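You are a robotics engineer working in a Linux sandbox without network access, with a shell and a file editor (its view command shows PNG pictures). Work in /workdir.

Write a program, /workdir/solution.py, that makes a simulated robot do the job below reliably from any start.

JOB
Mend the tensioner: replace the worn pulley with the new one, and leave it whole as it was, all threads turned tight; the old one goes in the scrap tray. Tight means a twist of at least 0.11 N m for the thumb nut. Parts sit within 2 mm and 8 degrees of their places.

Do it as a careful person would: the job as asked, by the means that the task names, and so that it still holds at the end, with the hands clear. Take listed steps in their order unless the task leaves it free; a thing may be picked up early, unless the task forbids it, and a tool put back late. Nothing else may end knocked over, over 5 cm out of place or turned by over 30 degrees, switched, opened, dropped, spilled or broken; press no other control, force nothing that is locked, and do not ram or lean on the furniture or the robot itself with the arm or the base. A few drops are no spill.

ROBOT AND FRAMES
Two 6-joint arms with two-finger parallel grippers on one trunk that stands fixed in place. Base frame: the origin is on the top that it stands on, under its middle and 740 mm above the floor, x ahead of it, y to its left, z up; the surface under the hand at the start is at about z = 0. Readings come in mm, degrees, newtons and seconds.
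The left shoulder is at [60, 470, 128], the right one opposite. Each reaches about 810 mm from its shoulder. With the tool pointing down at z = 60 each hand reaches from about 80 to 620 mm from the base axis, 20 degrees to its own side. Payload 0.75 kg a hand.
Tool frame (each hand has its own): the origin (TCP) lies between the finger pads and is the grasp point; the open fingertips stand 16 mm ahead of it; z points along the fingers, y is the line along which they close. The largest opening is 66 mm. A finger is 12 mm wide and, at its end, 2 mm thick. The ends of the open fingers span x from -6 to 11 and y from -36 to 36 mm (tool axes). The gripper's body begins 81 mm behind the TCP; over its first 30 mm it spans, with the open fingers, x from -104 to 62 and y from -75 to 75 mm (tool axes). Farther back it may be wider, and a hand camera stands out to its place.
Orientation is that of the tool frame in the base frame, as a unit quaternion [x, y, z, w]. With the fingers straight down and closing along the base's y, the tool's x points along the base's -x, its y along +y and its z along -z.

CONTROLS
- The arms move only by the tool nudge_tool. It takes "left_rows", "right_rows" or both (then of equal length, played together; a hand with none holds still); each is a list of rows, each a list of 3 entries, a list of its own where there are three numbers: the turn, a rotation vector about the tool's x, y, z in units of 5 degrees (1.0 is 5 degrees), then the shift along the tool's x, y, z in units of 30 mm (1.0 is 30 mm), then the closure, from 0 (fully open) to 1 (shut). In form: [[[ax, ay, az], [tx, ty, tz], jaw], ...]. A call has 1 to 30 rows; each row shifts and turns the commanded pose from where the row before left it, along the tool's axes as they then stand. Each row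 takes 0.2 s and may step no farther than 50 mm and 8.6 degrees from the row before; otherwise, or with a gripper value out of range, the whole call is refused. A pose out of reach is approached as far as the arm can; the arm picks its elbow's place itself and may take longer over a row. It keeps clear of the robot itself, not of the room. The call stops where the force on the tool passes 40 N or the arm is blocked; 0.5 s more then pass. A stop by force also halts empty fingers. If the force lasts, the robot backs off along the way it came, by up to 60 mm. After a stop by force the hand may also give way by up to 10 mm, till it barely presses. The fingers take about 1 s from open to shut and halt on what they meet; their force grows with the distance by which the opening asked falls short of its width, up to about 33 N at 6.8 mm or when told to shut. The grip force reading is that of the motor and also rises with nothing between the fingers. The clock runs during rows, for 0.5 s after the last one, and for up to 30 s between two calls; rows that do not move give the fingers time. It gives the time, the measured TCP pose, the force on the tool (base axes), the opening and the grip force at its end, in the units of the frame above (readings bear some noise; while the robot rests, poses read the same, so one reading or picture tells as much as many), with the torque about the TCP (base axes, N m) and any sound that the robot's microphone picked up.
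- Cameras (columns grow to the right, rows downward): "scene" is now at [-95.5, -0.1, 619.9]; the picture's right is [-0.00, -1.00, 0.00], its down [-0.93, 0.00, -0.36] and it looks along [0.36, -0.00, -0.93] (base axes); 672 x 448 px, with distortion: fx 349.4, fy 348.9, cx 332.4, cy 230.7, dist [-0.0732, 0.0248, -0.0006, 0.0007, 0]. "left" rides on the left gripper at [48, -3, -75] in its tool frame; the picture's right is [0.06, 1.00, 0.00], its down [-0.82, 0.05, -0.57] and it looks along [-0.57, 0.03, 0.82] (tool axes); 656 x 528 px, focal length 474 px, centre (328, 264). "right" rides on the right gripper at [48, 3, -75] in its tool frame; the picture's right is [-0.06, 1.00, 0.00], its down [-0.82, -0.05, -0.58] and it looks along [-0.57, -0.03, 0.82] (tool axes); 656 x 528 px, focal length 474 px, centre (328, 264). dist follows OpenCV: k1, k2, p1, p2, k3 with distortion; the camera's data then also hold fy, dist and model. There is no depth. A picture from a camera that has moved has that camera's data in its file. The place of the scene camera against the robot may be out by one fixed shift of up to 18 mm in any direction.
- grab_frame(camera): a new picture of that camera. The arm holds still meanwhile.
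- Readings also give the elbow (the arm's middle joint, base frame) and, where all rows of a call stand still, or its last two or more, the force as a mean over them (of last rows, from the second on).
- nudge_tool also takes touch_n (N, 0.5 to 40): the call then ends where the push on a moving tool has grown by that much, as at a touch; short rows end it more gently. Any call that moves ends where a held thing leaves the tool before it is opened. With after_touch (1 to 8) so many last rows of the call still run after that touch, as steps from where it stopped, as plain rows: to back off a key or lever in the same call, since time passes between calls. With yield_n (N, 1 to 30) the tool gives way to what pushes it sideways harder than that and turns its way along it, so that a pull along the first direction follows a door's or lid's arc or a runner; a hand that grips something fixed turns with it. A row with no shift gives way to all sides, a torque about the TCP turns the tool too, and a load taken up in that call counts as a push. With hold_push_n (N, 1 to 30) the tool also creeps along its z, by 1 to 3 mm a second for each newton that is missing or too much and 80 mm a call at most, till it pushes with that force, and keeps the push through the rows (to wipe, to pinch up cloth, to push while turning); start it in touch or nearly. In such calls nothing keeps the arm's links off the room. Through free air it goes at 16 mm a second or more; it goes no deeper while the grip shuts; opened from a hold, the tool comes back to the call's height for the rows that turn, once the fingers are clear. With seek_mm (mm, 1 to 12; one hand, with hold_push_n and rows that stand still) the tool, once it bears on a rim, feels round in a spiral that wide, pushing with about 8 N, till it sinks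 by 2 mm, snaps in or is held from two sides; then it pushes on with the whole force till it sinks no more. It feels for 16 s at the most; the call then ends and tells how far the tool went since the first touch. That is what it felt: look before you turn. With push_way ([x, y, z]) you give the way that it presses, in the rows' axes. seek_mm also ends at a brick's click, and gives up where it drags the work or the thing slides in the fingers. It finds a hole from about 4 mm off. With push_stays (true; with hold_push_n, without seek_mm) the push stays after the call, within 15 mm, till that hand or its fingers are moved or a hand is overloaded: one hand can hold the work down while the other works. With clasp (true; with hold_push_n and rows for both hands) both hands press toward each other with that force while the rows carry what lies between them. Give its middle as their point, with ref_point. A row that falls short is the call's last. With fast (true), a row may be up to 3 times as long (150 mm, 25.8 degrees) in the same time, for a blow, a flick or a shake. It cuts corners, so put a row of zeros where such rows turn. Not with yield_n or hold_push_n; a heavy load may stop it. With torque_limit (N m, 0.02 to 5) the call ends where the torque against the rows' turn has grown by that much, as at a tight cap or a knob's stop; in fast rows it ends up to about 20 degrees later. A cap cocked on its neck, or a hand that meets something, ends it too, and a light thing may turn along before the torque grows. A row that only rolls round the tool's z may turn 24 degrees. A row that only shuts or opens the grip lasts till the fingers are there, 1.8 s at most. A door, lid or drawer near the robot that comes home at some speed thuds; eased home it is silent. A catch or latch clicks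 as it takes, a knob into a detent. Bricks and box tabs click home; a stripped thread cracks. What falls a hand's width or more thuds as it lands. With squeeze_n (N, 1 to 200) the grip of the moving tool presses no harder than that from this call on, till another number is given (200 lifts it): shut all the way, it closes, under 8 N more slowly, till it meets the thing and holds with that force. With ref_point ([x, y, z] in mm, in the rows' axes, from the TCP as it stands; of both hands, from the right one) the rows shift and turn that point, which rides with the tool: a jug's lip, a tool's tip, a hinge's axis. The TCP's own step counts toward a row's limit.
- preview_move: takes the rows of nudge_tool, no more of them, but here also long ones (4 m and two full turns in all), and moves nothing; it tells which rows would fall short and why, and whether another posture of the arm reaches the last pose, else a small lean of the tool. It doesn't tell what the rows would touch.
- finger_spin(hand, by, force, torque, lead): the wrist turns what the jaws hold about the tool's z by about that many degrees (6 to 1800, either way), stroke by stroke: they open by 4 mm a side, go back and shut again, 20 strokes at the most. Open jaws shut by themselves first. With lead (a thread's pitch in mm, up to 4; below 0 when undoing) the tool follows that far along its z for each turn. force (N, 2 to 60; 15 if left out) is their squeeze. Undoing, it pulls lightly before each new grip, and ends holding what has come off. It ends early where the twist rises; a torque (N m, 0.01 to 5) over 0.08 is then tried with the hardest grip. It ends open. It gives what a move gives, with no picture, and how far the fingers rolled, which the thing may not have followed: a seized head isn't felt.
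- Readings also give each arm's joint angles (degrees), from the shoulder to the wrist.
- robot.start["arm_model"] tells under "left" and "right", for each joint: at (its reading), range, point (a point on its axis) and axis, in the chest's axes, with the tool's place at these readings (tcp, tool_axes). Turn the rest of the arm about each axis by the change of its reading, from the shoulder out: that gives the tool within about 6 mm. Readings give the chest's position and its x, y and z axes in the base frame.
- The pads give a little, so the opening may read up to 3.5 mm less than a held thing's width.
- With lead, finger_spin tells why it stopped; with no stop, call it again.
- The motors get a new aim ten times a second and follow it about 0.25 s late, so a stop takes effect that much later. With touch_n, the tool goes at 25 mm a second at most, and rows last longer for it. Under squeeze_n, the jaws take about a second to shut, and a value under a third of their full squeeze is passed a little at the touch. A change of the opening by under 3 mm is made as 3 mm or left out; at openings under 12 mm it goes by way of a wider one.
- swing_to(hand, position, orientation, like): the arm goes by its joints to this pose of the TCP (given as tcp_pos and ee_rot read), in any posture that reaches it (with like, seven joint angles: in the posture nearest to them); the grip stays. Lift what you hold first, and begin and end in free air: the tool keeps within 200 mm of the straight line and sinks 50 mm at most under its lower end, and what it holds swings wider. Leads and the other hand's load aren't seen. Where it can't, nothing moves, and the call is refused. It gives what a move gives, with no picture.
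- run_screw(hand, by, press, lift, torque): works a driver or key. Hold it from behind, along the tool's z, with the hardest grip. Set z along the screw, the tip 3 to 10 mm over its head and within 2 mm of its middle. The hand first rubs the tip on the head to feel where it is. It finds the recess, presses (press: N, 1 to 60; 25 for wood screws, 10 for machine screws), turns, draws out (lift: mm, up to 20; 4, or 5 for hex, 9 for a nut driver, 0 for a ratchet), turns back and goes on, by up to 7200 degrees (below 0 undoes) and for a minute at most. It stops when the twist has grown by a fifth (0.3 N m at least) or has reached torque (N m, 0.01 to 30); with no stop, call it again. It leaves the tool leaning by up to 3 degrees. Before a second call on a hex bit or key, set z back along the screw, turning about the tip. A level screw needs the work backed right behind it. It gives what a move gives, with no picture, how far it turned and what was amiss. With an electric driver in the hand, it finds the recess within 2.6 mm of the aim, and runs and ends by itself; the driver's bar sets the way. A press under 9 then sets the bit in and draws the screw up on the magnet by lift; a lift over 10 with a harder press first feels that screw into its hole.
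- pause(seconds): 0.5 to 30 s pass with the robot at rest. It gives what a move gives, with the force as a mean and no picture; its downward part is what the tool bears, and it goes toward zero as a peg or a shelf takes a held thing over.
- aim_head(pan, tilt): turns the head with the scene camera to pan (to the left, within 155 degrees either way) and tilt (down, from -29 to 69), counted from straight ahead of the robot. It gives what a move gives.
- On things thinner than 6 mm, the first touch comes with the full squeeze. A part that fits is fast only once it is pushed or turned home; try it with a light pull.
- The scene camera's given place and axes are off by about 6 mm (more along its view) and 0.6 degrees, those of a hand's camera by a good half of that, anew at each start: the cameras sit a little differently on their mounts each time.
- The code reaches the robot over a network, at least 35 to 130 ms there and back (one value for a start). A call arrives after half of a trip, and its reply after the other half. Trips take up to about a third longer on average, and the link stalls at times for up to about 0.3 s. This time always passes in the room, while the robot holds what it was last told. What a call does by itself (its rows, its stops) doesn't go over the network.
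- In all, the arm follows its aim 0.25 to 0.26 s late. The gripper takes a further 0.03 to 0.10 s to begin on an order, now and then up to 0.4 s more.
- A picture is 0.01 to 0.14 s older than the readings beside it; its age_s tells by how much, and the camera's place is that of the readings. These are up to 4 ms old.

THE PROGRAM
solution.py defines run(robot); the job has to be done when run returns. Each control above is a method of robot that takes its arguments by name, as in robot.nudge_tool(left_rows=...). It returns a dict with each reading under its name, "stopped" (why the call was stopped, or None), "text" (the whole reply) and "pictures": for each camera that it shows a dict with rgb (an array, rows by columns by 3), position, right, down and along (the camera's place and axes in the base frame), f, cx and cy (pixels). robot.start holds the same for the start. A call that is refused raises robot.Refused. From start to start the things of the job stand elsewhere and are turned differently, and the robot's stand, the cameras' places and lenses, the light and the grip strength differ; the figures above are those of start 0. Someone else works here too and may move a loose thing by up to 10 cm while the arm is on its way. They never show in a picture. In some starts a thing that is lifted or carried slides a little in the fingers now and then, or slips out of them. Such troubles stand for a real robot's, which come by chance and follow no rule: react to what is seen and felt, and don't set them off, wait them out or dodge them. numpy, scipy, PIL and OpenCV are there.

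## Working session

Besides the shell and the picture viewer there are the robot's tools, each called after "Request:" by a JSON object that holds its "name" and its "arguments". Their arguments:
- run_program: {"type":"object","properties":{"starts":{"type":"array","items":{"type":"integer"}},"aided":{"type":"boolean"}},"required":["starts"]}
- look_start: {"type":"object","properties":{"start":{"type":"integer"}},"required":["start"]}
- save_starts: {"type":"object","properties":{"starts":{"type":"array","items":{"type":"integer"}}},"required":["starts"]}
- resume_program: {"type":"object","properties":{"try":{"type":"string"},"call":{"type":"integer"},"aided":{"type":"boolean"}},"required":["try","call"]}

Start 0 reads:
t: 0.0
left_tcp_pos: [349.1, 461.7, 253.4]
left_ee_rot: [0.0, 1.0, 0.001, -0.003]
left_force: [-1.4, 0.2, -0.2]
left_moment: [0.02, -0.04, 0.03]
left_opening: 66.1
left_gripper_force: 0.0
left_joint angles: [1.7, -12.9, 0.0, 99.2, 0.0, 94.2, 1.6]
left_elbow: [51.2, 470.1, 434.0]
right_tcp_pos: [395.4, -470.4, 204.0]
right_ee_rot: [0.001, 1.0, -0.002, -0.006]
right_force: [0.2, -0.3, -0.5]
right_moment: [0.05, 0.03, 0.04]
right_opening: 66.1
right_gripper_force: 0.0
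right_joint angles: [0.0, -3.9, 0.0, 99.2, -0.2, 85.4, 0.1]
right_elbow: [99.0, -470.1, 431.0]
chest position: [0.1, -0.2, 128.1]
chest axes: [[1.0, 0.0, 0.0], [0.0, 1.0, 0.0], [0.0, 0.0, 1.0]]
head pan, tilt: [0.0, 68.8]
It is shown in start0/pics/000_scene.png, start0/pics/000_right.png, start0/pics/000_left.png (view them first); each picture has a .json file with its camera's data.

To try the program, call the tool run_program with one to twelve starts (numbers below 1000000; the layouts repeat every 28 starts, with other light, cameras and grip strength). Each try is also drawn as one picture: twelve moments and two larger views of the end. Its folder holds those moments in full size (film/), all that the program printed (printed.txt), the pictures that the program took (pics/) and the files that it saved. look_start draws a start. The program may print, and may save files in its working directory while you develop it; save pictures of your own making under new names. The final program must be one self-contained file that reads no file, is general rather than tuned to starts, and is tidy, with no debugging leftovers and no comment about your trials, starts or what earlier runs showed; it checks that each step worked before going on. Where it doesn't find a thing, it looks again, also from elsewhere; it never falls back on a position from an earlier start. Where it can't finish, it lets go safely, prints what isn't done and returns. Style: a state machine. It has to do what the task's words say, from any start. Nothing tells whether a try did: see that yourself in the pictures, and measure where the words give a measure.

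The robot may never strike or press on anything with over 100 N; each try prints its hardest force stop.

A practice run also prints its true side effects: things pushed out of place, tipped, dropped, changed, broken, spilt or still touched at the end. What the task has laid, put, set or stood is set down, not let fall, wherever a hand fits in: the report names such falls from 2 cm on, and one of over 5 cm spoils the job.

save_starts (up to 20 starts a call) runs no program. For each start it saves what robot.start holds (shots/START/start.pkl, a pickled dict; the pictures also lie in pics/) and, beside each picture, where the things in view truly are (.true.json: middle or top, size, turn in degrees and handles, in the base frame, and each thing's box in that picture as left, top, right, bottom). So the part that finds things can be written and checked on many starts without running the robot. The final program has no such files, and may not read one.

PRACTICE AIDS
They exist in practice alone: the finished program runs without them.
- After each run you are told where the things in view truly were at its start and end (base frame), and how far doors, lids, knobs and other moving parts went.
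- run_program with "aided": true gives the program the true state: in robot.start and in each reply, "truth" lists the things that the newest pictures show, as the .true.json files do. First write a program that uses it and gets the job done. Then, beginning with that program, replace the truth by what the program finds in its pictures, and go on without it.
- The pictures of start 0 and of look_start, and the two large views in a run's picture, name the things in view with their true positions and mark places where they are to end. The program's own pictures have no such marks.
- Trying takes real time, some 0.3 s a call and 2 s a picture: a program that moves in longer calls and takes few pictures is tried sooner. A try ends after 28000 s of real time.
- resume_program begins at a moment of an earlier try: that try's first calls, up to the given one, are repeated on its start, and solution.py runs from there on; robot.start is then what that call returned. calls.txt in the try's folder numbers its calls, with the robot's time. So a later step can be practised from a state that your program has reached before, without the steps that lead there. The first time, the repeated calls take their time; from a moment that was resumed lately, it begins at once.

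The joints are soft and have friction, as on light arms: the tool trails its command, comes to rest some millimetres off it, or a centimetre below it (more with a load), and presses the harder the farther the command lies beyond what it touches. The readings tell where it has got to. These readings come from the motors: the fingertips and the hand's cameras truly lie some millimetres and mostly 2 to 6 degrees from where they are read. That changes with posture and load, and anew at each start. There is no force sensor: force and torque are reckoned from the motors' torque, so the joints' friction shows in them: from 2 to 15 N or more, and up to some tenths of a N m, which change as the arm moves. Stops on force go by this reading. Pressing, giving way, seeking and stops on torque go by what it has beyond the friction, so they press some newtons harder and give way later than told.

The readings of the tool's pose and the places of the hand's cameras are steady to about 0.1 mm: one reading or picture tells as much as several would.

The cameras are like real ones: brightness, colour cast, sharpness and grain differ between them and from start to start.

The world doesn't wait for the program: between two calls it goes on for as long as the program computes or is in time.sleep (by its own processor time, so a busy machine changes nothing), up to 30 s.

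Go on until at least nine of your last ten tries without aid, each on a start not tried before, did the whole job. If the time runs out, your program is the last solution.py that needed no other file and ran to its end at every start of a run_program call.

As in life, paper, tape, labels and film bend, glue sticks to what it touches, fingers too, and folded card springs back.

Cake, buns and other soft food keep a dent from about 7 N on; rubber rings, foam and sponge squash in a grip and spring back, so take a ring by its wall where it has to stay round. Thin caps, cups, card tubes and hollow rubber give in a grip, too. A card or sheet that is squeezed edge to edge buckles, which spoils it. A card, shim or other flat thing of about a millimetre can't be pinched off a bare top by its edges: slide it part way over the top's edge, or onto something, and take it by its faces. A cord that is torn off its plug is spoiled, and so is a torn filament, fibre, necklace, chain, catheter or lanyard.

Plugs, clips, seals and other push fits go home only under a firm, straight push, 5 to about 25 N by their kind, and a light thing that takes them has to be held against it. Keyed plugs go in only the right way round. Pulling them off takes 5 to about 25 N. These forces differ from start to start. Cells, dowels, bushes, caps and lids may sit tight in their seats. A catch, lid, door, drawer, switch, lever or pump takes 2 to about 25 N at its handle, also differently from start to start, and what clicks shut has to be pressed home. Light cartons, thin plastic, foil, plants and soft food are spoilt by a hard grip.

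```bash
cd /workdir; ls -laR . | head -50; cat start0/pics/*.json; nproc; free -g; python3 -c "import cv2, scipy, numpy; print(cv2.__version__, scipy.__version__, numpy.__version__)"
```

```text
.:
total 16
drwxr-xr-x  4 agent agent 4096 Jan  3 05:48 .
drwxr-xr-x 22 root  root  4096 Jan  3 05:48 ..
drwxr-xr-x  2 agent agent 4096 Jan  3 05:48 pics
drwxr-xr-x  3 agent agent 4096 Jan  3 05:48 start0

./pics:
total 8
drwxr-xr-x 2 agent agent 4096 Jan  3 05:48 .
drwxr-xr-x 4 agent agent 4096 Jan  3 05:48 ..

./start0:
total 12
drwxr-xr-x 3 agent agent 4096 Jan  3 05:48 .
drwxr-xr-x 4 agent agent 4096 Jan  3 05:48 ..
drwxr-xr-x 2 agent agent 4096 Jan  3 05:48 pics

./start0/pics:
total 1140
drwxr-xr-x 2 agent agent   4096 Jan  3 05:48 .
drwxr-xr-x 3 agent agent   4096 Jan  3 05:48 ..
-rw-r--r-- 1 agent agent    194 Jan  1  1970 000_left.json
-rw-r--r-- 1 agent agent 382151 Jan  1  1970 000_left.png
-rw-r--r-- 1 agent agent    197 Jan  1  1970 000_right.json
-rw-r--r-- 1 agent agent 370183 Jan  1  1970 000_right.png
-rw-r--r-- 1 agent agent    269 Jan  1  1970 000_scene.json
-rw-r--r-- 1 agent agent 385799 Jan  1  1970 000_scene.png
{"position": [301.2, 457.8, 328.2], "right": [-0.0605, 0.9982, -0.0004], "down": [0.8208, 0.0499, 0.5691], "along": [0.568, 0.034, -0.8224], "f": 473.8, "cx": 328.0, "cy": 264.0, "age_s": 0.046}{"position": [348.7, -467.3, 278.3], "right": [0.0619, 0.9981, -0.0052], "down": [0.8234, -0.0481, 0.5653], "along": [0.564, -0.0393, -0.8248], "f": 473.8, "cx": 328.0, "cy": 264.0, "age_s": 0.035}{"position": [-95.5, -0.1, 619.9], "right": [-0.0007, -1.0, 0.0], "down": [-0.932, 0.0007, -0.3624], "along": [0.3624, -0.0003, -0.932], "f": 349.4, "cx": 332.4, "cy": 230.7, "fy": 348.9, "dist": [-0.0732, 0.0248, -0.0006, 0.0007, 0], "model": "radial", "age_s": 0.028}2
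               total        used        free      shared  buff/cache   available
Mem:               3           0           3           0           0           3
Swap:              0           0           0
4.12.0 1.16.1 2.3.5
```

View /workdir/start0/pics/000_scene.png

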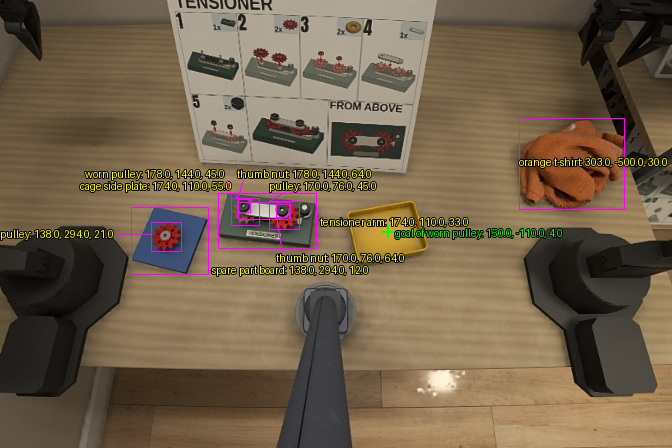

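View /workdir/start0/pics/000_right.png

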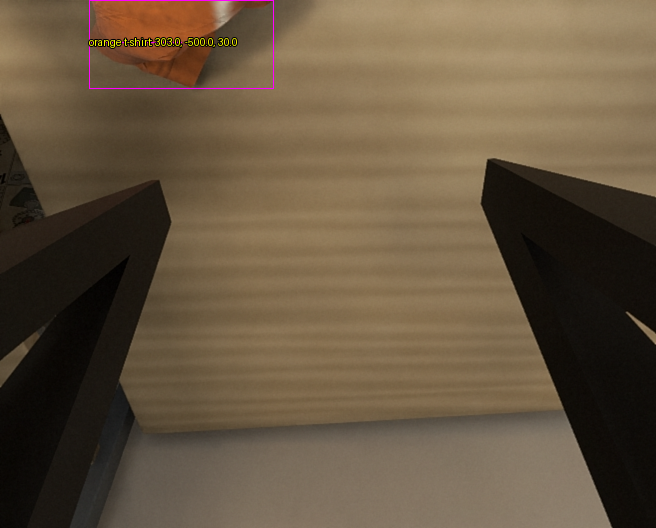

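View /workdir/start0/pics/000_left.png

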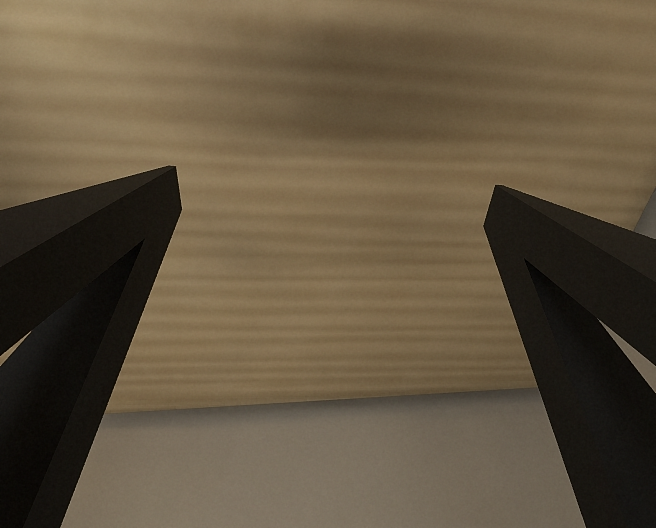

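Request:
{"name": "save_starts", "arguments": {"starts": [0,1,2,3,4,5,6,7,8,9,10,11,12,13,14,15,16,17,18,19]}}

```text
shots/0: start.pkl, pics/000_scene.true.json, pics/000_right.true.json, pics/000_left.true.json
shots/1: start.pkl, pics/000_scene.true.json, pics/000_right.true.json, pics/000_left.true.json
shots/2: start.pkl, pics/000_scene.true.json, pics/000_right.true.json, pics/000_left.true.json
shots/3: start.pkl, pics/000_scene.true.json, pics/000_right.true.json, pics/000_left.true.json
shots/4: start.pkl, pics/000_scene.true.json, pics/000_right.true.json, pics/000_left.true.json
shots/5: start.pkl, pics/000_scene.true.json, pics/000_right.true.json, pics/000_left.true.json
shots/6: start.pkl, pics/000_scene.true.json, pics/000_right.true.json, pics/000_left.true.json
shots/7: start.pkl, pics/000_scene.true.json, pics/000_right.true.json, pics/000_left.true.json
shots/8: start.pkl, pics/000_scene.true.json, pics/000_right.true.json, pics/000_left.true.json
shots/9: start.pkl, pics/000_scene.true.json, pics/000_right.true.json, pics/000_left.true.json
shots/10: start.pkl, pics/000_scene.true.json, pics/000_right.true.json, pics/000_left.true.json
shots/11: start.pkl, pics/000_scene.true.json, pics/000_right.true.json, pics/000_left.true.json
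shots/12: start.pkl, pics/000_scene.true.json, pics/000_right.true.json, pics/000_left.true.json
shots/13: start.pkl, pics/000_scene.true.json, pics/000_right.true.json, pics/000_left.true.json
shots/14: start.pkl, pics/000_scene.true.json, pics/000_right.true.json, pics/000_left.true.json
shots/15: start.pkl, pics/000_scene.true.json, pics/000_right.true.json, pics/000_left.true.json
shots/16: start.pkl, pics/000_scene.true.json, pics/000_right.true.json, pics/000_left.true.json
shots/17: start.pkl, pics/000_scene.true.json, pics/000_right.true.json, pics/000_left.true.json
shots/18: start.pkl, pics/000_scene.true.json, pics/000_right.true.json, pics/000_left.true.json
shots/19: start.pkl, pics/000_scene.true.json, pics/000_right.true.json, pics/000_left.true.json
```

```bash
cd /workdir; ls -R shots | head -40; cat shots/0/pics/*scene*.true.json
```

```text
shots:
0
1
10
11
12
13
14
15
16
17
18
19
2
3
4
5
6
7
8
9

shots/0:
pics
start.pkl

shots/0/pics:
000_left.json
000_left.png
000_left.true.json
000_right.json
000_right.png
000_right.true.json
000_scene.json
000_scene.png
000_scene.true.json

shots/1:
pics
start.pkl
{"time_s": 0.0, "things": [{"name": "tensioner arm", "centre": [174.0, 110.0, 33.0], "size": [170.0, 84.0, 66.0], "yaw": -97.0, "tilt": 0, "foot_top_z": [0.0, 66.0], "box": [218, 193, 316, 248]}, {"name": "pulley", "centre": [138.0, 294.0, 21.0], "size": [54.0, 54.0, 8.0], "yaw": -103.0, "tilt": 0, "foot_top_z": [17.0, 25.0], "box": [151, 222, 181, 251]}, {"name": "pulley", "centre": [170.0, 76.0, 45.0], "size": [54.0, 54.0, 8.0], "yaw": -97.0, "tilt": 0, "foot_top_z": [41.0, 49.0], "box": [269, 201, 299, 229]}, {"name": "cage side plate", "centre": [174.0, 110.0, 55.0], "size": [92.0, 24.0, 4.0], "yaw": -97.0, "tilt": 0, "foot_top_z": [53.0, 57.0], "box":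 [238, 202, 290, 219]}, {"name": "thumb nut", "centre": [178.0, 144.0, 64.0], "size": [22.0, 21.0, 13.0], "yaw": -97.0, "tilt": 0, "foot_top_z": [57.0, 70.0], "box": [237, 199, 250, 212]}, {"name": "thumb nut", "centre": [170.0, 76.0, 64.0], "size": [22.0, 21.0, 13.0], "yaw": -97.0, "tilt": 0, "foot_top_z": [57.0, 70.0], "box": [276, 204, 289, 217]}, {"name": "worn pulley", "centre": [178.0, 144.0, 45.0], "size": [54.0, 54.0, 8.0], "yaw": -97.0, "tilt": 0, "foot_top_z": [41.0, 49.0], "box": [231, 198, 259, 225]}, {"name": "scrap tray", "top": [150.0, -110.0, 4.0], "size": [124.0, 94.0], "yaw": -79.0}, {"name": "orange t-shirt", "centre": [303.0, -500.0, 30.0], "corners": [[210.0, -405.0, 15.0], [293.0, -606.0, 13.0], [416.0, -536.0, 6.0], [304.0, -400.0, 9.0]], "top_z": 88.0, "own_corners": [[226.0, -479.0, 2.0], [292.0, -529.0, 5.0], [291.0, -586.0, 1.0], [248.0, -411.0, 1.0]], "lies_open": 0.18, "neck": [402.0, -525.0, 9.0], "box": [519, 118, 624, 209]}, {"name": "spare part board", "centre": [138.0, 294.0, 12.0], "size": [110.0, 110.0, 23.0], "yaw": -103.0, "tilt": 0, "foot_top_z": [0.0, 23.0], "box": [131, 207, 208, 274]}]}
```

Request:
{"name": "save_starts", "arguments": {"starts": [20,21,22,23,24,25,26,27,28,29,30,31,32,33,34,35,36,37,38,39]}}

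```text
shots/20: start.pkl, pics/000_scene.true.json, pics/000_right.true.json, pics/000_left.true.json
shots/21: start.pkl, pics/000_scene.true.json, pics/000_right.true.json, pics/000_left.true.json
shots/22: start.pkl, pics/000_scene.true.json, pics/000_right.true.json, pics/000_left.true.json
shots/23: start.pkl, pics/000_scene.true.json, pics/000_right.true.json, pics/000_left.true.json
shots/24: start.pkl, pics/000_scene.true.json, pics/000_right.true.json, pics/000_left.true.json
shots/25: start.pkl, pics/000_scene.true.json, pics/000_right.true.json, pics/000_left.true.json
shots/26: start.pkl, pics/000_scene.true.json, pics/000_right.true.json, pics/000_left.true.json
shots/27: start.pkl, pics/000_scene.true.json, pics/000_right.true.json, pics/000_left.true.json
shots/28: start.pkl, pics/000_scene.true.json, pics/000_right.true.json, pics/000_left.true.json
shots/29: start.pkl, pics/000_scene.true.json, pics/000_right.true.json, pics/000_left.true.json
shots/30: start.pkl, pics/000_scene.true.json, pics/000_right.true.json, pics/000_left.true.json
shots/31: start.pkl, pics/000_scene.true.json, pics/000_right.true.json, pics/000_left.true.json
shots/32: start.pkl, pics/000_scene.true.json, pics/000_right.true.json, pics/000_left.true.json
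shots/33: start.pkl, pics/000_scene.true.json, pics/000_right.true.json, pics/000_left.true.json
shots/34: start.pkl, pics/000_scene.true.json, pics/000_right.true.json, pics/000_left.true.json
shots/35: start.pkl, pics/000_scene.true.json, pics/000_right.true.json, pics/000_left.true.json
shots/36: start.pkl, pics/000_scene.true.json, pics/000_right.true.json, pics/000_left.true.json
shots/37: start.pkl, pics/000_scene.true.json, pics/000_right.true.json, pics/000_left.true.json
shots/38: start.pkl, pics/000_scene.true.json, pics/000_right.true.json, pics/000_left.true.json
shots/39: start.pkl, pics/000_scene.true.json, pics/000_right.true.json, pics/000_left.true.json
```

```bash
cd /workdir; cat > summ.py <<'E'
import json,pickle,sys
for s in range(40):
    t=json.load(open(f'shots/{s}/pics/000_scene.true.json'))
    st=pickle.load(open(f'shots/{s}/start.pkl','rb'))
    print('---',s, st['left_tcp_pos'],st['right_tcp_pos'],st['chest position'],st['head pan, tilt'], st['pictures']['scene']['position'], st['pictures']['scene']['rgb'].shape)
    for x in t['things']:
        print('   ',x['name'],x.get('centre',x.get('top')),x.get('size'),x.get('yaw'),x.get('foot_top_z'))
E
python3 summ.py > summ.txt; head -175 summ.txt; python3 -c "
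import pickle
st=pickle.load(open('shots/0/start.pkl','rb'))
for k,v in st.items():
    if k!='pictures': print(k,v)
print({k:v for k,v in st['pictures']['scene'].items() if k!='rgb'})
"
```

```text
--- 0 [349.1, 461.7, 253.4] [395.4, -470.4, 204.0] [0.1, -0.2, 128.1] [0.0, 68.8] [-9.550e+01 -1.000e-01  6.199e+02] (448, 672, 3)
    tensioner arm [174.0, 110.0, 33.0] [170.0, 84.0, 66.0] -97.0 [0.0, 66.0]
    pulley [138.0, 294.0, 21.0] [54.0, 54.0, 8.0] -103.0 [17.0, 25.0]
    pulley [170.0, 76.0, 45.0] [54.0, 54.0, 8.0] -97.0 [41.0, 49.0]
    cage side plate [174.0, 110.0, 55.0] [92.0, 24.0, 4.0] -97.0 [53.0, 57.0]
    thumb nut [178.0, 144.0, 64.0] [22.0, 21.0, 13.0] -97.0 [57.0, 70.0]
    thumb nut [170.0, 76.0, 64.0] [22.0, 21.0, 13.0] -97.0 [57.0, 70.0]
    worn pulley [178.0, 144.0, 45.0] [54.0, 54.0, 8.0] -97.0 [41.0, 49.0]
    scrap tray [150.0, -110.0, 4.0] [124.0, 94.0] -79.0 None
    orange t-shirt [303.0, -500.0, 30.0] None None None
    spare part board [138.0, 294.0, 12.0] [110.0, 110.0, 23.0] -103.0 [0.0, 23.0]
--- 1 [331.5, 125.2, 219.9] [319.8, -152.5, 219.8] [-0.1, 0.0, 128.0] [12.0, 66.5] [-93.2  14.1 622.5] (448, 672, 3)
    tensioner arm [122.0, 33.0, 33.0] [170.0, 84.0, 66.0] -101.0 [0.0, 66.0]
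    pulley [138.0, 226.0, 21.0] [54.0, 54.0, 8.0] -91.0 [17.0, 25.0]
    pulley [115.0, 0.0, 45.0] [54.0, 54.0, 8.0] -101.0 [41.0, 49.0]
    cage side plate [122.0, 33.0, 55.0] [92.0, 24.0, 4.0] -101.0 [53.0, 57.0]
    thumb nut [129.0, 67.0, 64.0] [22.0, 21.0, 13.0] -101.0 [57.0, 70.0]
    thumb nut [115.0, 0.0, 64.0] [22.0, 21.0, 13.0] -101.0 [57.0, 70.0]
    worn pulley [129.0, 67.0, 45.0] [54.0, 54.0, 8.0] -101.0 [41.0, 49.0]
    scrap tray [155.0, -201.0, 4.0] [124.0, 94.0] -102.0 None
    tensioner leaflet [390.0, -37.0, 133.0] [420.0, 193.0, 265.0] -98.0 [0.0, 265.0]
    scrap tray [155.0, -201.0, 13.0] [130.0, 100.0, 25.0] -102.0 [0.0, 25.0]
    spare part board [138.0, 226.0, 12.0] [110.0, 110.0, 23.0] -91.0 [0.0, 23.0]
    orange t-shirt [304.0, -550.0, 30.0] None None None
--- 2 [316.9, 159.4, 247.0] [319.1, -153.0, 219.9] [-0.0, 0.1, 128.1] [6.7, 66.7] [-92.6   7.9 622.2] (448, 672, 3)
    tensioner arm [151.0, 34.0, 33.0] [170.0, 84.0, 66.0] -55.0 [0.0, 66.0]
    pulley [97.0, 238.0, 21.0] [54.0, 54.0, 8.0] -103.0 [17.0, 25.0]
    pulley [171.0, 7.0, 45.0] [54.0, 54.0, 8.0] -55.0 [41.0, 49.0]
    cage side plate [151.0, 34.0, 55.0] [92.0, 24.0, 4.0] -55.0 [53.0, 57.0]
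    thumb nut [132.0, 62.0, 64.0] [22.0, 21.0, 13.0] -55.0 [57.0, 70.0]
    thumb nut [171.0, 7.0, 64.0] [22.0, 21.0, 13.0] -55.0 [57.0, 70.0]
    worn pulley [132.0, 62.0, 45.0] [54.0, 54.0, 8.0] -55.0 [41.0, 49.0]
    scrap tray [106.0, -156.0, 4.0] [124.0, 94.0] -74.0 None
    tensioner leaflet [388.0, 35.0, 133.0] [420.0, 193.0, 265.0] -95.0 [0.0, 265.0]
    scrap tray [106.0, -156.0, 13.0] [130.0, 100.0, 25.0] -74.0 [0.0, 25.0]
    spare part board [97.0, 238.0, 12.0] [110.0, 110.0, 23.0] -103.0 [0.0, 23.0]
    orange t-shirt [304.0, -550.0, 30.0] None None None
--- 3 [325.6, 139.9, 220.5] [332.0, -123.1, 265.6] [-0.2, -0.0, 127.9] [-16.3, 68.8] [-98.1 -18.2 620. ] (448, 672, 3)
    tensioner arm [184.0, 30.0, 33.0] [170.0, 84.0, 66.0] -69.0 [0.0, 66.0]
    pulley [74.0, 211.0, 21.0] [54.0, 54.0, 8.0] -97.0 [17.0, 25.0]
    pulley [196.0, -1.0, 45.0] [54.0, 54.0, 8.0] -69.0 [41.0, 49.0]
    cage side plate [184.0, 30.0, 55.0] [92.0, 24.0, 4.0] -69.0 [53.0, 57.0]
    thumb nut [172.0, 62.0, 64.0] [22.0, 21.0, 13.0] -69.0 [57.0, 70.0]
    thumb nut [196.0, -1.0, 64.0] [22.0, 21.0, 13.0] -69.0 [57.0, 70.0]
    worn pulley [172.0, 62.0, 45.0] [54.0, 54.0, 8.0] -69.0 [41.0, 49.0]
    scrap tray [145.0, -211.0, 4.0] [124.0, 94.0] -120.0 None
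    tensioner leaflet [397.0, 36.0, 133.0] [420.0, 193.0, 265.0] -86.0 [0.0, 265.0]
    scrap tray [145.0, -211.0, 13.0] [130.0, 100.0, 25.0] -120.0 [0.0, 25.0]
    spare part board [74.0, 211.0, 12.0] [110.0, 110.0, 23.0] -97.0 [0.0, 23.0]
--- 4 [325.6, 140.3, 220.9] [338.8, -104.5, 245.0] [-0.1, 0.0, 128.0] [6.5, 60.6] [-82.8   8.8 630.1] (448, 672, 3)
    tensioner arm [141.0, 35.0, 33.0] [170.0, 84.0, 66.0] -106.0 [0.0, 66.0]
    pulley [115.0, 208.0, 21.0] [54.0, 54.0, 8.0] -95.0 [17.0, 25.0]
    pulley [132.0, 2.0, 45.0] [54.0, 54.0, 8.0] -106.0 [41.0, 49.0]
    cage side plate [141.0, 35.0, 55.0] [92.0, 24.0, 4.0] -106.0 [53.0, 57.0]
    thumb nut [151.0, 67.0, 64.0] [22.0, 21.0, 13.0] -106.0 [57.0, 70.0]
    thumb nut [132.0, 2.0, 64.0] [22.0, 21.0, 13.0] -106.0 [57.0, 70.0]
    worn pulley [151.0, 67.0, 45.0] [54.0, 54.0, 8.0] -106.0 [41.0, 49.0]
    scrap tray [92.0, -147.0, 4.0] [124.0, 94.0] -92.0 None
    tensioner leaflet [366.0, -27.0, 133.0] [420.0, 193.0, 265.0] -82.0 [0.0, 265.0]
    spare part board [115.0, 208.0, 12.0] [110.0, 110.0, 23.0] -95.0 [0.0, 23.0]
    scrap tray [92.0, -147.0, 13.0] [130.0, 100.0, 25.0] -92.0 [0.0, 25.0]
--- 5 [350.8, 49.8, 219.2] [385.9, -373.9, 221.8] [-0.1, 0.1, 127.9] [6.4, 59.1] [-80.6   8.9 632.1] (448, 672, 3)
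    tensioner arm [163.0, -25.0, 33.0] [170.0, 84.0, 66.0] -84.0 [0.0, 66.0]
    pulley [121.0, 265.0, 21.0] [54.0, 54.0, 8.0] -107.0 [17.0, 25.0]
    pulley [166.0, -59.0, 45.0] [54.0, 54.0, 8.0] -84.0 [41.0, 49.0]
    cage side plate [163.0, -25.0, 55.0] [92.0, 24.0, 4.0] -84.0 [53.0, 57.0]
    thumb nut [159.0, 8.0, 64.0] [22.0, 21.0, 13.0] -84.0 [57.0, 70.0]
    thumb nut [166.0, -59.0, 64.0] [22.0, 21.0, 13.0] -84.0 [57.0, 70.0]
    worn pulley [159.0, 8.0, 45.0] [54.0, 54.0, 8.0] -84.0 [41.0, 49.0]
    scrap tray [137.0, -231.0, 4.0] [124.0, 94.0] -77.0 None
    tensioner leaflet [390.0, -30.0, 133.0] [420.0, 193.0, 265.0] -84.0 [0.0, 265.0]
    orange t-shirt [304.0, -550.0, 30.0] None None None
    scrap tray [137.0, -231.0, 13.0] [130.0, 100.0, 25.0] -77.0 [0.0, 25.0]
    spare part board [121.0, 265.0, 12.0] [110.0, 110.0, 23.0] -107.0 [0.0, 23.0]
--- 6 [292.1, 201.3, 283.1] [353.6, -31.1, 218.9] [0.1, 0.0, 128.0] [33.2, 65.9] [-102.    37.9  623.3] (448, 672, 3)
    tensioner arm [189.0, 71.0, 33.0] [170.0, 84.0, 66.0] -82.0 [0.0, 66.0]
    pulley [68.0, 284.0, 21.0] [54.0, 54.0, 8.0] -78.0 [17.0, 25.0]
    pulley [194.0, 38.0, 45.0] [54.0, 54.0, 8.0] -82.0 [41.0, 49.0]
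    cage side plate [189.0, 71.0, 55.0] [92.0, 24.0, 4.0] -82.0 [53.0, 57.0]
    thumb nut [185.0, 105.0, 64.0] [22.0, 21.0, 13.0] -82.0 [57.0, 70.0]
    thumb nut [194.0, 38.0, 64.0] [22.0, 21.0, 13.0] -82.0 [57.0, 70.0]
    worn pulley [185.0, 105.0, 45.0] [54.0, 54.0, 8.0] -82.0 [41.0, 49.0]
    scrap tray [115.0, -132.0, 4.0] [124.0, 94.0] -86.0 None
    tensioner leaflet [394.0, 91.0, 133.0] [420.0, 193.0, 265.0] -100.0 [0.0, 265.0]
    scrap tray [115.0, -132.0, 13.0] [130.0, 100.0, 25.0] -86.0 [0.0, 25.0]
    spare part board [68.0, 284.0, 12.0] [110.0, 110.0, 23.0] -78.0 [0.0, 23.0]
--- 7 [319.1, 481.6, 245.4] [395.3, -469.6, 203.6] [0.1, -0.0, 128.0] [9.5, 58.9] [-80.9  13.2 632.4] (448, 672, 3)
    tensioner arm [101.0, 101.0, 33.0] [170.0, 84.0, 66.0] -89.0 [0.0, 66.0]
    pulley [152.0, 317.0, 21.0] [54.0, 54.0, 8.0] -113.0 [17.0, 25.0]
    pulley [102.0, 67.0, 45.0] [54.0, 54.0, 8.0] -89.0 [41.0, 49.0]
    cage side plate [101.0, 101.0, 55.0] [92.0, 24.0, 4.0] -89.0 [53.0, 57.0]
    thumb nut [100.0, 135.0, 64.0] [22.0, 21.0, 13.0] -89.0 [57.0, 70.0]
    thumb nut [102.0, 67.0, 64.0] [22.0, 21.0, 13.0] -89.0 [57.0, 70.0]
    worn pulley [100.0, 135.0, 45.0] [54.0, 54.0, 8.0] -89.0 [41.0, 49.0]
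    scrap tray [137.0, -104.0, 4.0] [124.0, 94.0] -87.0 None
    orange t-shirt [303.0, -450.0, 30.0] None None None
    spare part board [152.0, 317.0, 12.0] [110.0, 110.0, 23.0] -113.0 [0.0, 23.0]
--- 8 [321.6, 148.6, 220.5] [330.3, -127.9, 247.2] [0.1, 0.1, 127.9] [1.3, 67.7] [-93.7   1.5 621.2] (448, 672, 3)
    tensioner arm [187.0, 55.0, 33.0] [170.0, 84.0, 66.0] -111.0 [0.0, 66.0]
    pulley [112.0, 260.0, 21.0] [54.0, 54.0, 8.0] -93.0 [17.0, 25.0]
    pulley [175.0, 23.0, 45.0] [54.0, 54.0, 8.0] -111.0 [41.0, 49.0]
    cage side plate [187.0, 55.0, 55.0] [92.0, 24.0, 4.0] -111.0 [53.0, 57.0]
    thumb nut [199.0, 87.0, 64.0] [22.0, 21.0, 13.0] -111.0 [57.0, 70.0]
    thumb nut [175.0, 23.0, 64.0] [22.0, 21.0, 13.0] -111.0 [57.0, 70.0]
    worn pulley [199.0, 87.0, 45.0] [54.0, 54.0, 8.0] -111.0 [41.0, 49.0]
    scrap tray [90.0, -229.0, 4.0] [124.0, 94.0] -120.0 None
    tensioner leaflet [385.0, -46.0, 133.0] [420.0, 193.0, 265.0] -92.0 [0.0, 265.0]
    spare part board [112.0, 260.0, 12.0] [110.0, 110.0, 23.0] -93.0 [0.0, 23.0]
    scrap tray [90.0, -229.0, 13.0] [130.0, 100.0, 25.0] -120.0 [0.0, 25.0]
--- 9 [372.1, 191.6, 221.2] [341.4, -94.3, 218.9] [0.1, -0.0, 128.0] [-11.2, 67.3] [-94.3 -13.  621.6] (448, 672, 3)
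    tensioner arm [119.0, 49.0, 33.0] [170.0, 84.0, 66.0] -78.0 [0.0, 66.0]
    pulley [105.0, 233.0, 21.0] [54.0, 54.0, 8.0] -73.0 [17.0, 25.0]
    pulley [126.0, 16.0, 45.0] [54.0, 54.0, 8.0] -78.0 [41.0, 49.0]
    cage side plate [119.0, 49.0, 55.0] [92.0, 24.0, 4.0] -78.0 [53.0, 57.0]
    thumb nut [112.0, 82.0, 64.0] [22.0, 21.0, 13.0] -78.0 [57.0, 70.0]
    thumb nut [126.0, 16.0, 64.0] [22.0, 21.0, 13.0] -78.0 [57.0, 70.0]
    worn pulley [112.0, 82.0, 45.0] [54.0, 54.0, 8.0] -78.0 [41.0, 49.0]
    scrap tray [139.0, -182.0, 4.0] [124.0, 94.0] -81.0 None
    tensioner leaflet [387.0, 7.0, 133.0] [420.0, 193.0, 265.0] -90.0 [0.0, 265.0]
    scrap tray [139.0, -182.0, 13.0] [130.0, 100.0, 25.0] -81.0 [0.0, 25.0]
    spare part board [105.0, 233.0, 12.0] [110.0, 110.0, 23.0] -73.0 [0.0, 23.0]
--- 10 [290.2, 0.4, 219.1] [316.8, -343.7, 283.2] [-0.2, -0.0, 128.3] [-13.9, 65.5] [-92.1 -16.8 623.7] (448, 672, 3)
    tensioner arm [188.0, -42.0, 33.0] [170.0, 84.0, 66.0] -111.0 [0.0, 66.0]
    pulley [146.0, 168.0, 21.0] [54.0, 54.0, 8.0] -86.0 [17.0, 25.0]
    pulley [176.0, -73.0, 45.0] [54.0, 54.0, 8.0] -111.0 [41.0, 49.0]
    cage side plate [188.0, -42.0, 55.0] [92.0, 24.0, 4.0] -111.0 [53.0, 57.0]
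    thumb nut [200.0, -10.0, 64.0] [22.0, 21.0, 13.0] -111.0 [57.0, 70.0]
    thumb nut [176.0, -73.0, 64.0] [22.0, 21.0, 13.0] -111.0 [57.0, 70.0]
    worn pulley [200.0, -10.0, 45.0] [54.0, 54.0, 8.0] -111.0 [41.0, 49.0]
    scrap tray [110.0, -227.0, 4.0] [124.0, 94.0] -79.0 None
    tensioner leaflet [392.0, -81.0, 133.0] [420.0, 193.0, 265.0] -94.0 [0.0, 265.0]
    spare part board [146.0, 168.0, 12.0] [110.0, 110.0, 23.0] -86.0 [0.0, 23.0]
    scrap tray [110.0, -227.0, 13.0] [130.0, 100.0, 25.0] -79.0 [0.0, 25.0]
    orange t-shirt [304.0, -650.0, 30.0] None None None
--- 11 [288.4, 34.5, 219.4] [286.7, -208.8, 307.4] [-0.2, -0.0, 128.1] [-12.5, 63.9] [-89.2 -15.8 625.7] (448, 672, 3)
    tensioner arm [147.0, 7.0, 33.0] [170.0, 84.0, 66.0] -81.0 [0.0, 66.0]
    pulley [98.0, 197.0, 21.0] [54.0, 54.0, 8.0] -107.0 [17.0, 25.0]
    pulley [152.0, -27.0, 45.0] [54.0, 54.0, 8.0] -81.0 [41.0, 49.0]
    cage side plate [147.0, 7.0, 55.0] [92.0, 24.0, 4.0] -81.0 [53.0, 57.0]
    thumb nut [142.0, 40.0, 64.0] [22.0, 21.0, 13.0] -81.0 [57.0, 70.0]
    thumb nut [152.0, -27.0, 64.0] [22.0, 21.0, 13.0] -81.0 [57.0, 70.0]
    worn pulley [142.0, 40.0, 45.0] [54.0, 54.0, 8.0] -81.0 [41.0, 49.0]
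    scrap tray [103.0, -272.0, 4.0] [124.0, 94.0] -100.0 None
    tensioner leaflet [338.0, -24.0, 133.0] [420.0, 193.0, 265.0] -86.0 [0.0, 265.0]
    spare part board [98.0, 197.0, 12.0] [110.0, 110.0, 23.0] -107.0 [0.0, 23.0]
    scrap tray [103.0, -272.0, 13.0] [130.0, 100.0, 25.0] -100.0 [0.0, 25.0]
--- 12 [320.1, 152.2, 270.7] [331.0, -125.3, 253.3] [-0.0, -0.1, 128.0] [-23.4, 68.8] [-100.7  -25.7  619.9] (448, 672, 3)
    tensioner arm [148.0, 62.0, 33.0] [170.0, 84.0, 66.0] -81.0 [0.0, 66.0]
    pulley [133.0, 248.0, 21.0] [54.0, 54.0, 8.0] -97.0 [17.0, 25.0]
    pulley [153.0, 29.0, 45.0] [54.0, 54.0, 8.0] -81.0 [41.0, 49.0]
    cage side plate [148.0, 62.0, 55.0] [92.0, 24.0, 4.0] -81.0 [53.0, 57.0]
    thumb nut [142.0, 96.0, 64.0] [22.0, 21.0, 13.0] -81.0 [57.0, 70.0]
    thumb nut [153.0, 29.0, 64.0] [22.0, 21.0, 13.0] -81.0 [57.0, 70.0]
    worn pulley [142.0, 96.0, 45.0] [54.0, 54.0, 8.0] -81.0 [41.0, 49.0]
    scrap tray [131.0, -249.0, 4.0] [124.0, 94.0] -100.0 None
    tensioner leaflet [363.0, 40.0, 133.0] [420.0, 193.0, 265.0] -84.0 [0.0, 265.0]
    scrap tray [131.0, -249.0, 13.0] [130.0, 100.0, 25.0] -100.0 [0.0, 25.0]
    spare part board [133.0, 248.0, 12.0] [110.0, 110.0, 23.0] -97.0 [0.0, 23.0]
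--- 13 [349.1, 64.9, 219.3] [285.6, -210.1, 323.9] [0.0, 0.3, 127.8] [0.1, 66.9] [-9.24e+01  1.00e-01  6.22e+02] (448, 672, 3)
    tensioner arm [155.0, -1.0, 33.0] [170.0, 84.0, 66.0] -110.0 [0.0, 66.0]
    pulley [85.0, 204.0, 21.0] [54.0, 54.0, 8.0] -62.0 [17.0, 25.0]
    pulley [143.0, -33.0, 45.0] [54.0, 54.0, 8.0] -110.0 [41.0, 49.0]
    cage side plate [155.0, -1.0, 55.0] [92.0, 24.0, 4.0] -110.0 [53.0, 57.0]
    thumb nut [166.0, 31.0, 64.0] [22.0, 21.0, 13.0] -110.0 [57.0, 70.0]
    thumb nut [143.0, -33.0, 64.0] [22.0, 21.0, 13.0] -110.0 [57.0, 70.0]
    worn pulley [166.0, 31.0, 45.0] [54.0, 54.0, 8.0] -110.0 [41.0, 49.0]
    scrap tray [144.0, -188.0, 4.0] [124.0, 94.0] -86.0 None
    tensioner leaflet [383.0, -15.0, 133.0] [420.0, 193.0, 265.0] -79.0 [0.0, 265.0]
    scrap tray [144.0, -188.0, 13.0] [130.0, 100.0, 25.0] -86.0 [0.0, 25.0]
    spare part board [85.0, 204.0, 12.0] [110.0, 110.0, 23.0] -62.0 [0.0, 23.0]
--- 14 [349.0, 62.9, 219.0] [395.3, -377.8, 268.6] [0.1, -0.0, 128.1] [-4.2, 62.1] [-84.8  -5.5 628.1] (448, 672, 3)
    tensioner arm [187.0, -21.0, 33.0] [170.0, 84.0, 66.0] -108.0 [0.0, 66.0]
    pulley [155.0, 249.0, 21.0] [54.0, 54.0, 8.0] -89.0 [17.0, 25.0]
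    pulley [176.0, -53.0, 45.0] [54.0, 54.0, 8.0] -108.0 [41.0, 49.0]
    cage side plate [187.0, -21.0, 55.0] [92.0, 24.0, 4.0] -108.0 [53.0, 57.0]
stopped None
text t: 0.0
left_tcp_pos: [349.1, 461.7, 253.4]
left_ee_rot: [0.0, 1.0, 0.001, -0.003]
left_force: [-1.4, 0.2, -0.2]
left_moment: [0.02, -0.04, 0.03]
left_opening: 66.1
left_gripper_force: 0.0
left_joint angles: [1.7, -12.9, 0.0, 99.2, 0.0, 94.2, 1.6]
left_elbow: [51.2, 470.1, 434.0]
right_tcp_pos: [395.4, -470.4, 204.0]
right_ee_rot: [0.001, 1.0, -0.002, -0.006]
right_force: [0.2, -0.3, -0.5]
right_moment: [0.05, 0.03, 0.04]
right_opening: 66.1
right_gripper_force: 0.0
right_joint angles: [0.0, -3.9, 0.0, 99.2, -0.2, 85.4, 0.1]
right_elbow: [99.0, -470.1, 431.0]
chest position: [0.1, -0.2, 128.1]
chest axes: [[1.0, 0.0, 0.0], [0.0, 1.0, 0.0], [0.0, 0.0, 1.0]]
head pan, tilt: [0.0, 68.8]
t 0.0
left_tcp_pos [349.1, 461.7, 253.4]
left_ee_rot [0.0, 1.0, 0.001, -0.003]
left_force [-1.4, 0.2, -0.2]
left_moment [0.02, -0.04, 0.03]
left_opening 66.1
left_gripper_force 0.0
left_joint angles [1.7, -12.9, 0.0, 99.2, 0.0, 94.2, 1.6]
left_elbow [51.2, 470.1, 434.0]
right_tcp_pos [395.4, -470.4, 204.0]
right_ee_rot [0.001, 1.0, -0.002, -0.006]
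right_force [0.2, -0.3, -0.5]
right_moment [0.05, 0.03, 0.04]
right_opening 66.1
right_gripper_force 0.0
right_joint angles [0.0, -3.9, 0.0, 99.2, -0.2, 85.4, 0.1]
right_elbow [99.0, -470.1, 431.0]
chest position [0.1, -0.2, 128.1]
chest axes [[1.0, 0.0, 0.0], [0.0, 1.0, 0.0], [0.0, 0.0, 1.0]]
head pan, tilt [0.0, 68.8]
arm_model {'left': {'at': [1.68, -12.86, 0.01, 99.16, -0.05, 94.16, 1.62], 'range': [[-175.0, 175.0], [-104.0, 70.0], [0.0, 0.0], [2.0, 178.0], [-175.0, 175.0], [-105.0, 126.0], [-175.0, 175.0]], 'point': [[60.0, 470.0, -48.0], [60.0, 470.0, 0.0], [60.0, 470.0, 0.0], [51.3, 470.3, 305.8], [250.8, 464.4, 318.7], [350.5, 461.5, 325.1], [349.7, 461.6, 220.4]], 'axis': [[0.0, 0.0, -1.0], [0.0292, 0.9996, 0.0], [0.0, 0.0, 0.0], [0.0292, 0.9996, 0.0], [-0.9975, 0.0292, -0.0646], [0.0292, 0.9996, 0.0008], [0.0079, -0.001, 1.0]], 'slides': [False, False, False, False, False, False, False], 'tcp': [349.0, 461.7, 125.4], 'tool_axes': [[-1.0, 0.0001, 0.0071], [0.0001, 1.0, 0.001], [-0.0071, 0.001, -1.0]]}, 'right': {'at': [0.01, -3.91, 0.0, 99.23, -0.16, 85.4, 0.12], 'range': [[-175.0, 175.0], [-104.0, 70.0], [0.0, 0.0], [2.0, 178.0], [-175.0, 175.0], [-105.0, 126.0], [-175.0, 175.0]], 'point': [[60.0, -470.0, -48.0], [60.0, -470.0, 0.0], [60.0, -470.0, 0.0], [98.9, -470.0, 303.4], [298.1, -470.0, 284.9], [397.7, -469.9, 275.6], [396.4, -470.2, 170.9]], 'axis': [[0.0, 0.0, 1.0], [-0.0002, 1.0, 0.0], [0.0, 0.0, 0.0], [-0.0002, 1.0, 0.0], [0.9957, 0.0002, -0.0927], [-0.0004, 1.0, -0.0028], [-0.0125, -0.0028, -0.9999]], 'slides': [False, False, False, False, False, False, False], 'tcp': [395.2, -470.5, 75.9], 'tool_axes': [[-0.9999, 0.0025, 0.0117], [0.0025, 1.0, -0.0028], [-0.0117, -0.0028, -0.9999]]}}
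{'position': array([-9.550e+01, -1.000e-01,  6.199e+02]), 'right': array([-7.e-04, -1.e+00,  0.e+00]), 'down': array([-9.320e-01,  7.000e-04, -3.624e-01]), 'along': array([ 3.624e-01, -3.000e-04, -9.320e-01]), 'f': 349.4, 'cx': 332.4, 'cy': 230.7, 'fy': 348.9, 'dist': array([-0.0732,  0.0248, -0.0006,  0.0007,  0.    ]), 'model': 'radial', 'age_s': 0.028}
```

```bash
cd /workdir; cat > summ.py <<'E'
import json,pickle,sys
import numpy as np, cv2
ims=[]
for s in range(40):
    t=json.load(open(f'shots/{s}/pics/000_scene.true.json'))
    st=pickle.load(open(f'shots/{s}/start.pkl','rb'))
    d={}
    for x in t['things']:
        d.setdefault(x['name'],[]).append(x)
    def f(n):
        if n not in d: return '-'
        x=d[n][0]; c=x.get('centre',x.get('top'))
        return f"{c[0]:.0f},{c[1]:.0f}@{x.get('yaw',0):.0f}"
    oth=[n for n in d if n not in ('tensioner arm','pulley','cage side plate','thumb nut','worn pulley','scrap tray','tensioner leaflet','spare part board')]
    print(s,'T',f('tensioner arm'),d['tensioner arm'][0]['size'],'W',f('worn pulley'),'B',f('spare part board'),'tray',f('scrap tray'),'L',f('tensioner leaflet'),[(n,f(n)) for n in oth])
    ims.append(st['pictures']['scene']['rgb'][:,:,::-1])
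for k in range(0,36,9):
    m=np.vstack([np.hstack(ims[k+r*3:k+r*3+3]) for r in range(3)])
    cv2.imwrite(f'/tmp/m{k}.png',m)
E
python3 summ.py
```

```text
0 T 174,110@-97 [170.0, 84.0, 66.0] W 178,144@-97 B 138,294@-103 tray 150,-110@-79 L - [('orange t-shirt', '303,-500@0')]
1 T 122,33@-101 [170.0, 84.0, 66.0] W 129,67@-101 B 138,226@-91 tray 155,-201@-102 L 390,-37@-98 [('orange t-shirt', '304,-550@0')]
2 T 151,34@-55 [170.0, 84.0, 66.0] W 132,62@-55 B 97,238@-103 tray 106,-156@-74 L 388,35@-95 [('orange t-shirt', '304,-550@0')]
3 T 184,30@-69 [170.0, 84.0, 66.0] W 172,62@-69 B 74,211@-97 tray 145,-211@-120 L 397,36@-86 []
4 T 141,35@-106 [170.0, 84.0, 66.0] W 151,67@-106 B 115,208@-95 tray 92,-147@-92 L 366,-27@-82 []
5 T 163,-25@-84 [170.0, 84.0, 66.0] W 159,8@-84 B 121,265@-107 tray 137,-231@-77 L 390,-30@-84 [('orange t-shirt', '304,-550@0')]
6 T 189,71@-82 [170.0, 84.0, 66.0] W 185,105@-82 B 68,284@-78 tray 115,-132@-86 L 394,91@-100 []
7 T 101,101@-89 [170.0, 84.0, 66.0] W 100,135@-89 B 152,317@-113 tray 137,-104@-87 L - [('orange t-shirt', '303,-450@0')]
8 T 187,55@-111 [170.0, 84.0, 66.0] W 199,87@-111 B 112,260@-93 tray 90,-229@-120 L 385,-46@-92 []
9 T 119,49@-78 [170.0, 84.0, 66.0] W 112,82@-78 B 105,233@-73 tray 139,-182@-81 L 387,7@-90 []
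10 T 188,-42@-111 [170.0, 84.0, 66.0] W 200,-10@-111 B 146,168@-86 tray 110,-227@-79 L 392,-81@-94 [('orange t-shirt', '304,-650@0')]
11 T 147,7@-81 [170.0, 84.0, 66.0] W 142,40@-81 B 98,197@-107 tray 103,-272@-100 L 338,-24@-86 []
12 T 148,62@-81 [170.0, 84.0, 66.0] W 142,96@-81 B 133,248@-97 tray 131,-249@-100 L 363,40@-84 []
13 T 155,-1@-110 [170.0, 84.0, 66.0] W 166,31@-110 B 85,204@-62 tray 144,-188@-86 L 383,-15@-79 []
14 T 187,-21@-108 [170.0, 84.0, 66.0] W 197,12@-108 B 155,249@-89 tray 74,-242@-71 L 374,-4@-88 [('orange t-shirt', '303,-550@0')]
15 T 158,-5@-137 [170.0, 84.0, 66.0] W 183,18@-137 B 137,217@-120 tray 115,-227@-65 L 380,-13@-92 [('orange t-shirt', '304,-550@0')]
16 T 188,29@-72 [170.0, 84.0, 66.0] W 177,62@-72 B 138,273@-104 tray 156,-242@-89 L 390,3@-84 []
17 T 186,70@-91 [170.0, 84.0, 66.0] W 187,104@-91 B 92,264@-98 tray 152,-133@-69 L 386,-13@-89 []
18 T 168,61@-106 [170.0, 84.0, 66.0] W 177,93@-106 B 158,243@-98 tray 107,-148@-91 L 357,-37@-93 []
19 T 164,37@-114 [170.0, 84.0, 66.0] W 178,68@-114 B 158,242@-96 tray 106,-210@-75 L 372,20@-96 [('orange t-shirt', '303,-550@0')]
20 T 141,48@-67 [170.0, 84.0, 66.0] W 128,79@-67 B 67,225@-93 tray 150,-161@-78 L 390,-35@-102 []
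21 T 158,-62@-102 [170.0, 84.0, 66.0] W 165,-29@-102 B 128,216@-71 tray 71,-259@-128 L 378,-34@-101 [('orange t-shirt', '303,-600@0')]
22 T 209,91@-93 [170.0, 84.0, 66.0] W 210,125@-93 B 148,290@-120 tray 143,-139@-85 L 397,82@-84 [('orange t-shirt', '304,-450@0')]
23 T 148,55@-94 [170.0, 84.0, 66.0] W 151,89@-94 B 134,236@-58 tray 123,-180@-93 L 398,-18@-99 []
24 T 181,37@-111 [170.0, 84.0, 66.0] W 193,68@-111 B 63,219@-107 tray 137,-195@-54 L 387,3@-87 [('orange t-shirt', '303,-500@0')]
25 T 147,-79@-50 [170.0, 84.0, 66.0] W 125,-53@-50 B - tray 157,-283@-71 L - [('orange t-shirt', '304,-600@0')]
26 T 140,46@-84 [170.0, 84.0, 66.0] W 136,79@-84 B 86,228@-111 tray 115,-230@-102 L 397,10@-81 []
27 T 154,41@-55 [170.0, 84.0, 66.0] W 135,69@-55 B 103,260@-53 tray 89,-175@-82 L 388,81@-80 [('orange t-shirt', '303,-500@0')]
28 T 174,110@-97 [170.0, 84.0, 66.0] W 178,144@-97 B 138,294@-103 tray 150,-110@-79 L 390,45@-93 [('orange t-shirt', '303,-500@0')]
29 T 122,33@-101 [170.0, 84.0, 66.0] W 129,67@-101 B 138,226@-91 tray 155,-201@-102 L 390,-37@-98 []
30 T 151,34@-55 [170.0, 84.0, 66.0] W 132,62@-55 B 97,238@-103 tray 106,-156@-74 L 388,35@-95 []
31 T 184,30@-69 [170.0, 84.0, 66.0] W 172,62@-69 B 74,211@-97 tray 145,-211@-120 L 397,36@-86 [('orange t-shirt', '304,-550@0')]
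32 T 141,35@-106 [170.0, 84.0, 66.0] W 151,67@-106 B 115,208@-95 tray 92,-147@-92 L 366,-27@-82 []
33 T 163,-25@-84 [170.0, 84.0, 66.0] W 159,8@-84 B 121,265@-107 tray 137,-231@-77 L 390,-30@-84 [('orange t-shirt', '304,-550@0')]
34 T 189,71@-82 [170.0, 84.0, 66.0] W 185,105@-82 B 68,284@-78 tray 115,-132@-86 L 394,91@-100 [('orange t-shirt', '303,-450@0')]
35 T 101,101@-89 [170.0, 84.0, 66.0] W 100,135@-89 B 152,317@-113 tray 137,-104@-87 L 380,60@-78 [('orange t-shirt', '303,-450@0')]
36 T 187,55@-111 [170.0, 84.0, 66.0] W 199,87@-111 B 112,260@-93 tray 90,-229@-120 L 385,-46@-92 []
37 T 119,49@-78 [170.0, 84.0, 66.0] W 112,82@-78 B 105,233@-73 tray 139,-182@-81 L 387,7@-90 []
38 T 188,-42@-111 [170.0, 84.0, 66.0] W 200,-10@-111 B 146,167@-86 tray 110,-227@-79 L 392,-81@-94 []
39 T 147,7@-81 [170.0, 84.0, 66.0] W 142,40@-81 B 98,197@-107 tray 103,-272@-100 L 338,-24@-86 [('orange t-shirt', '303,-600@0')]
```

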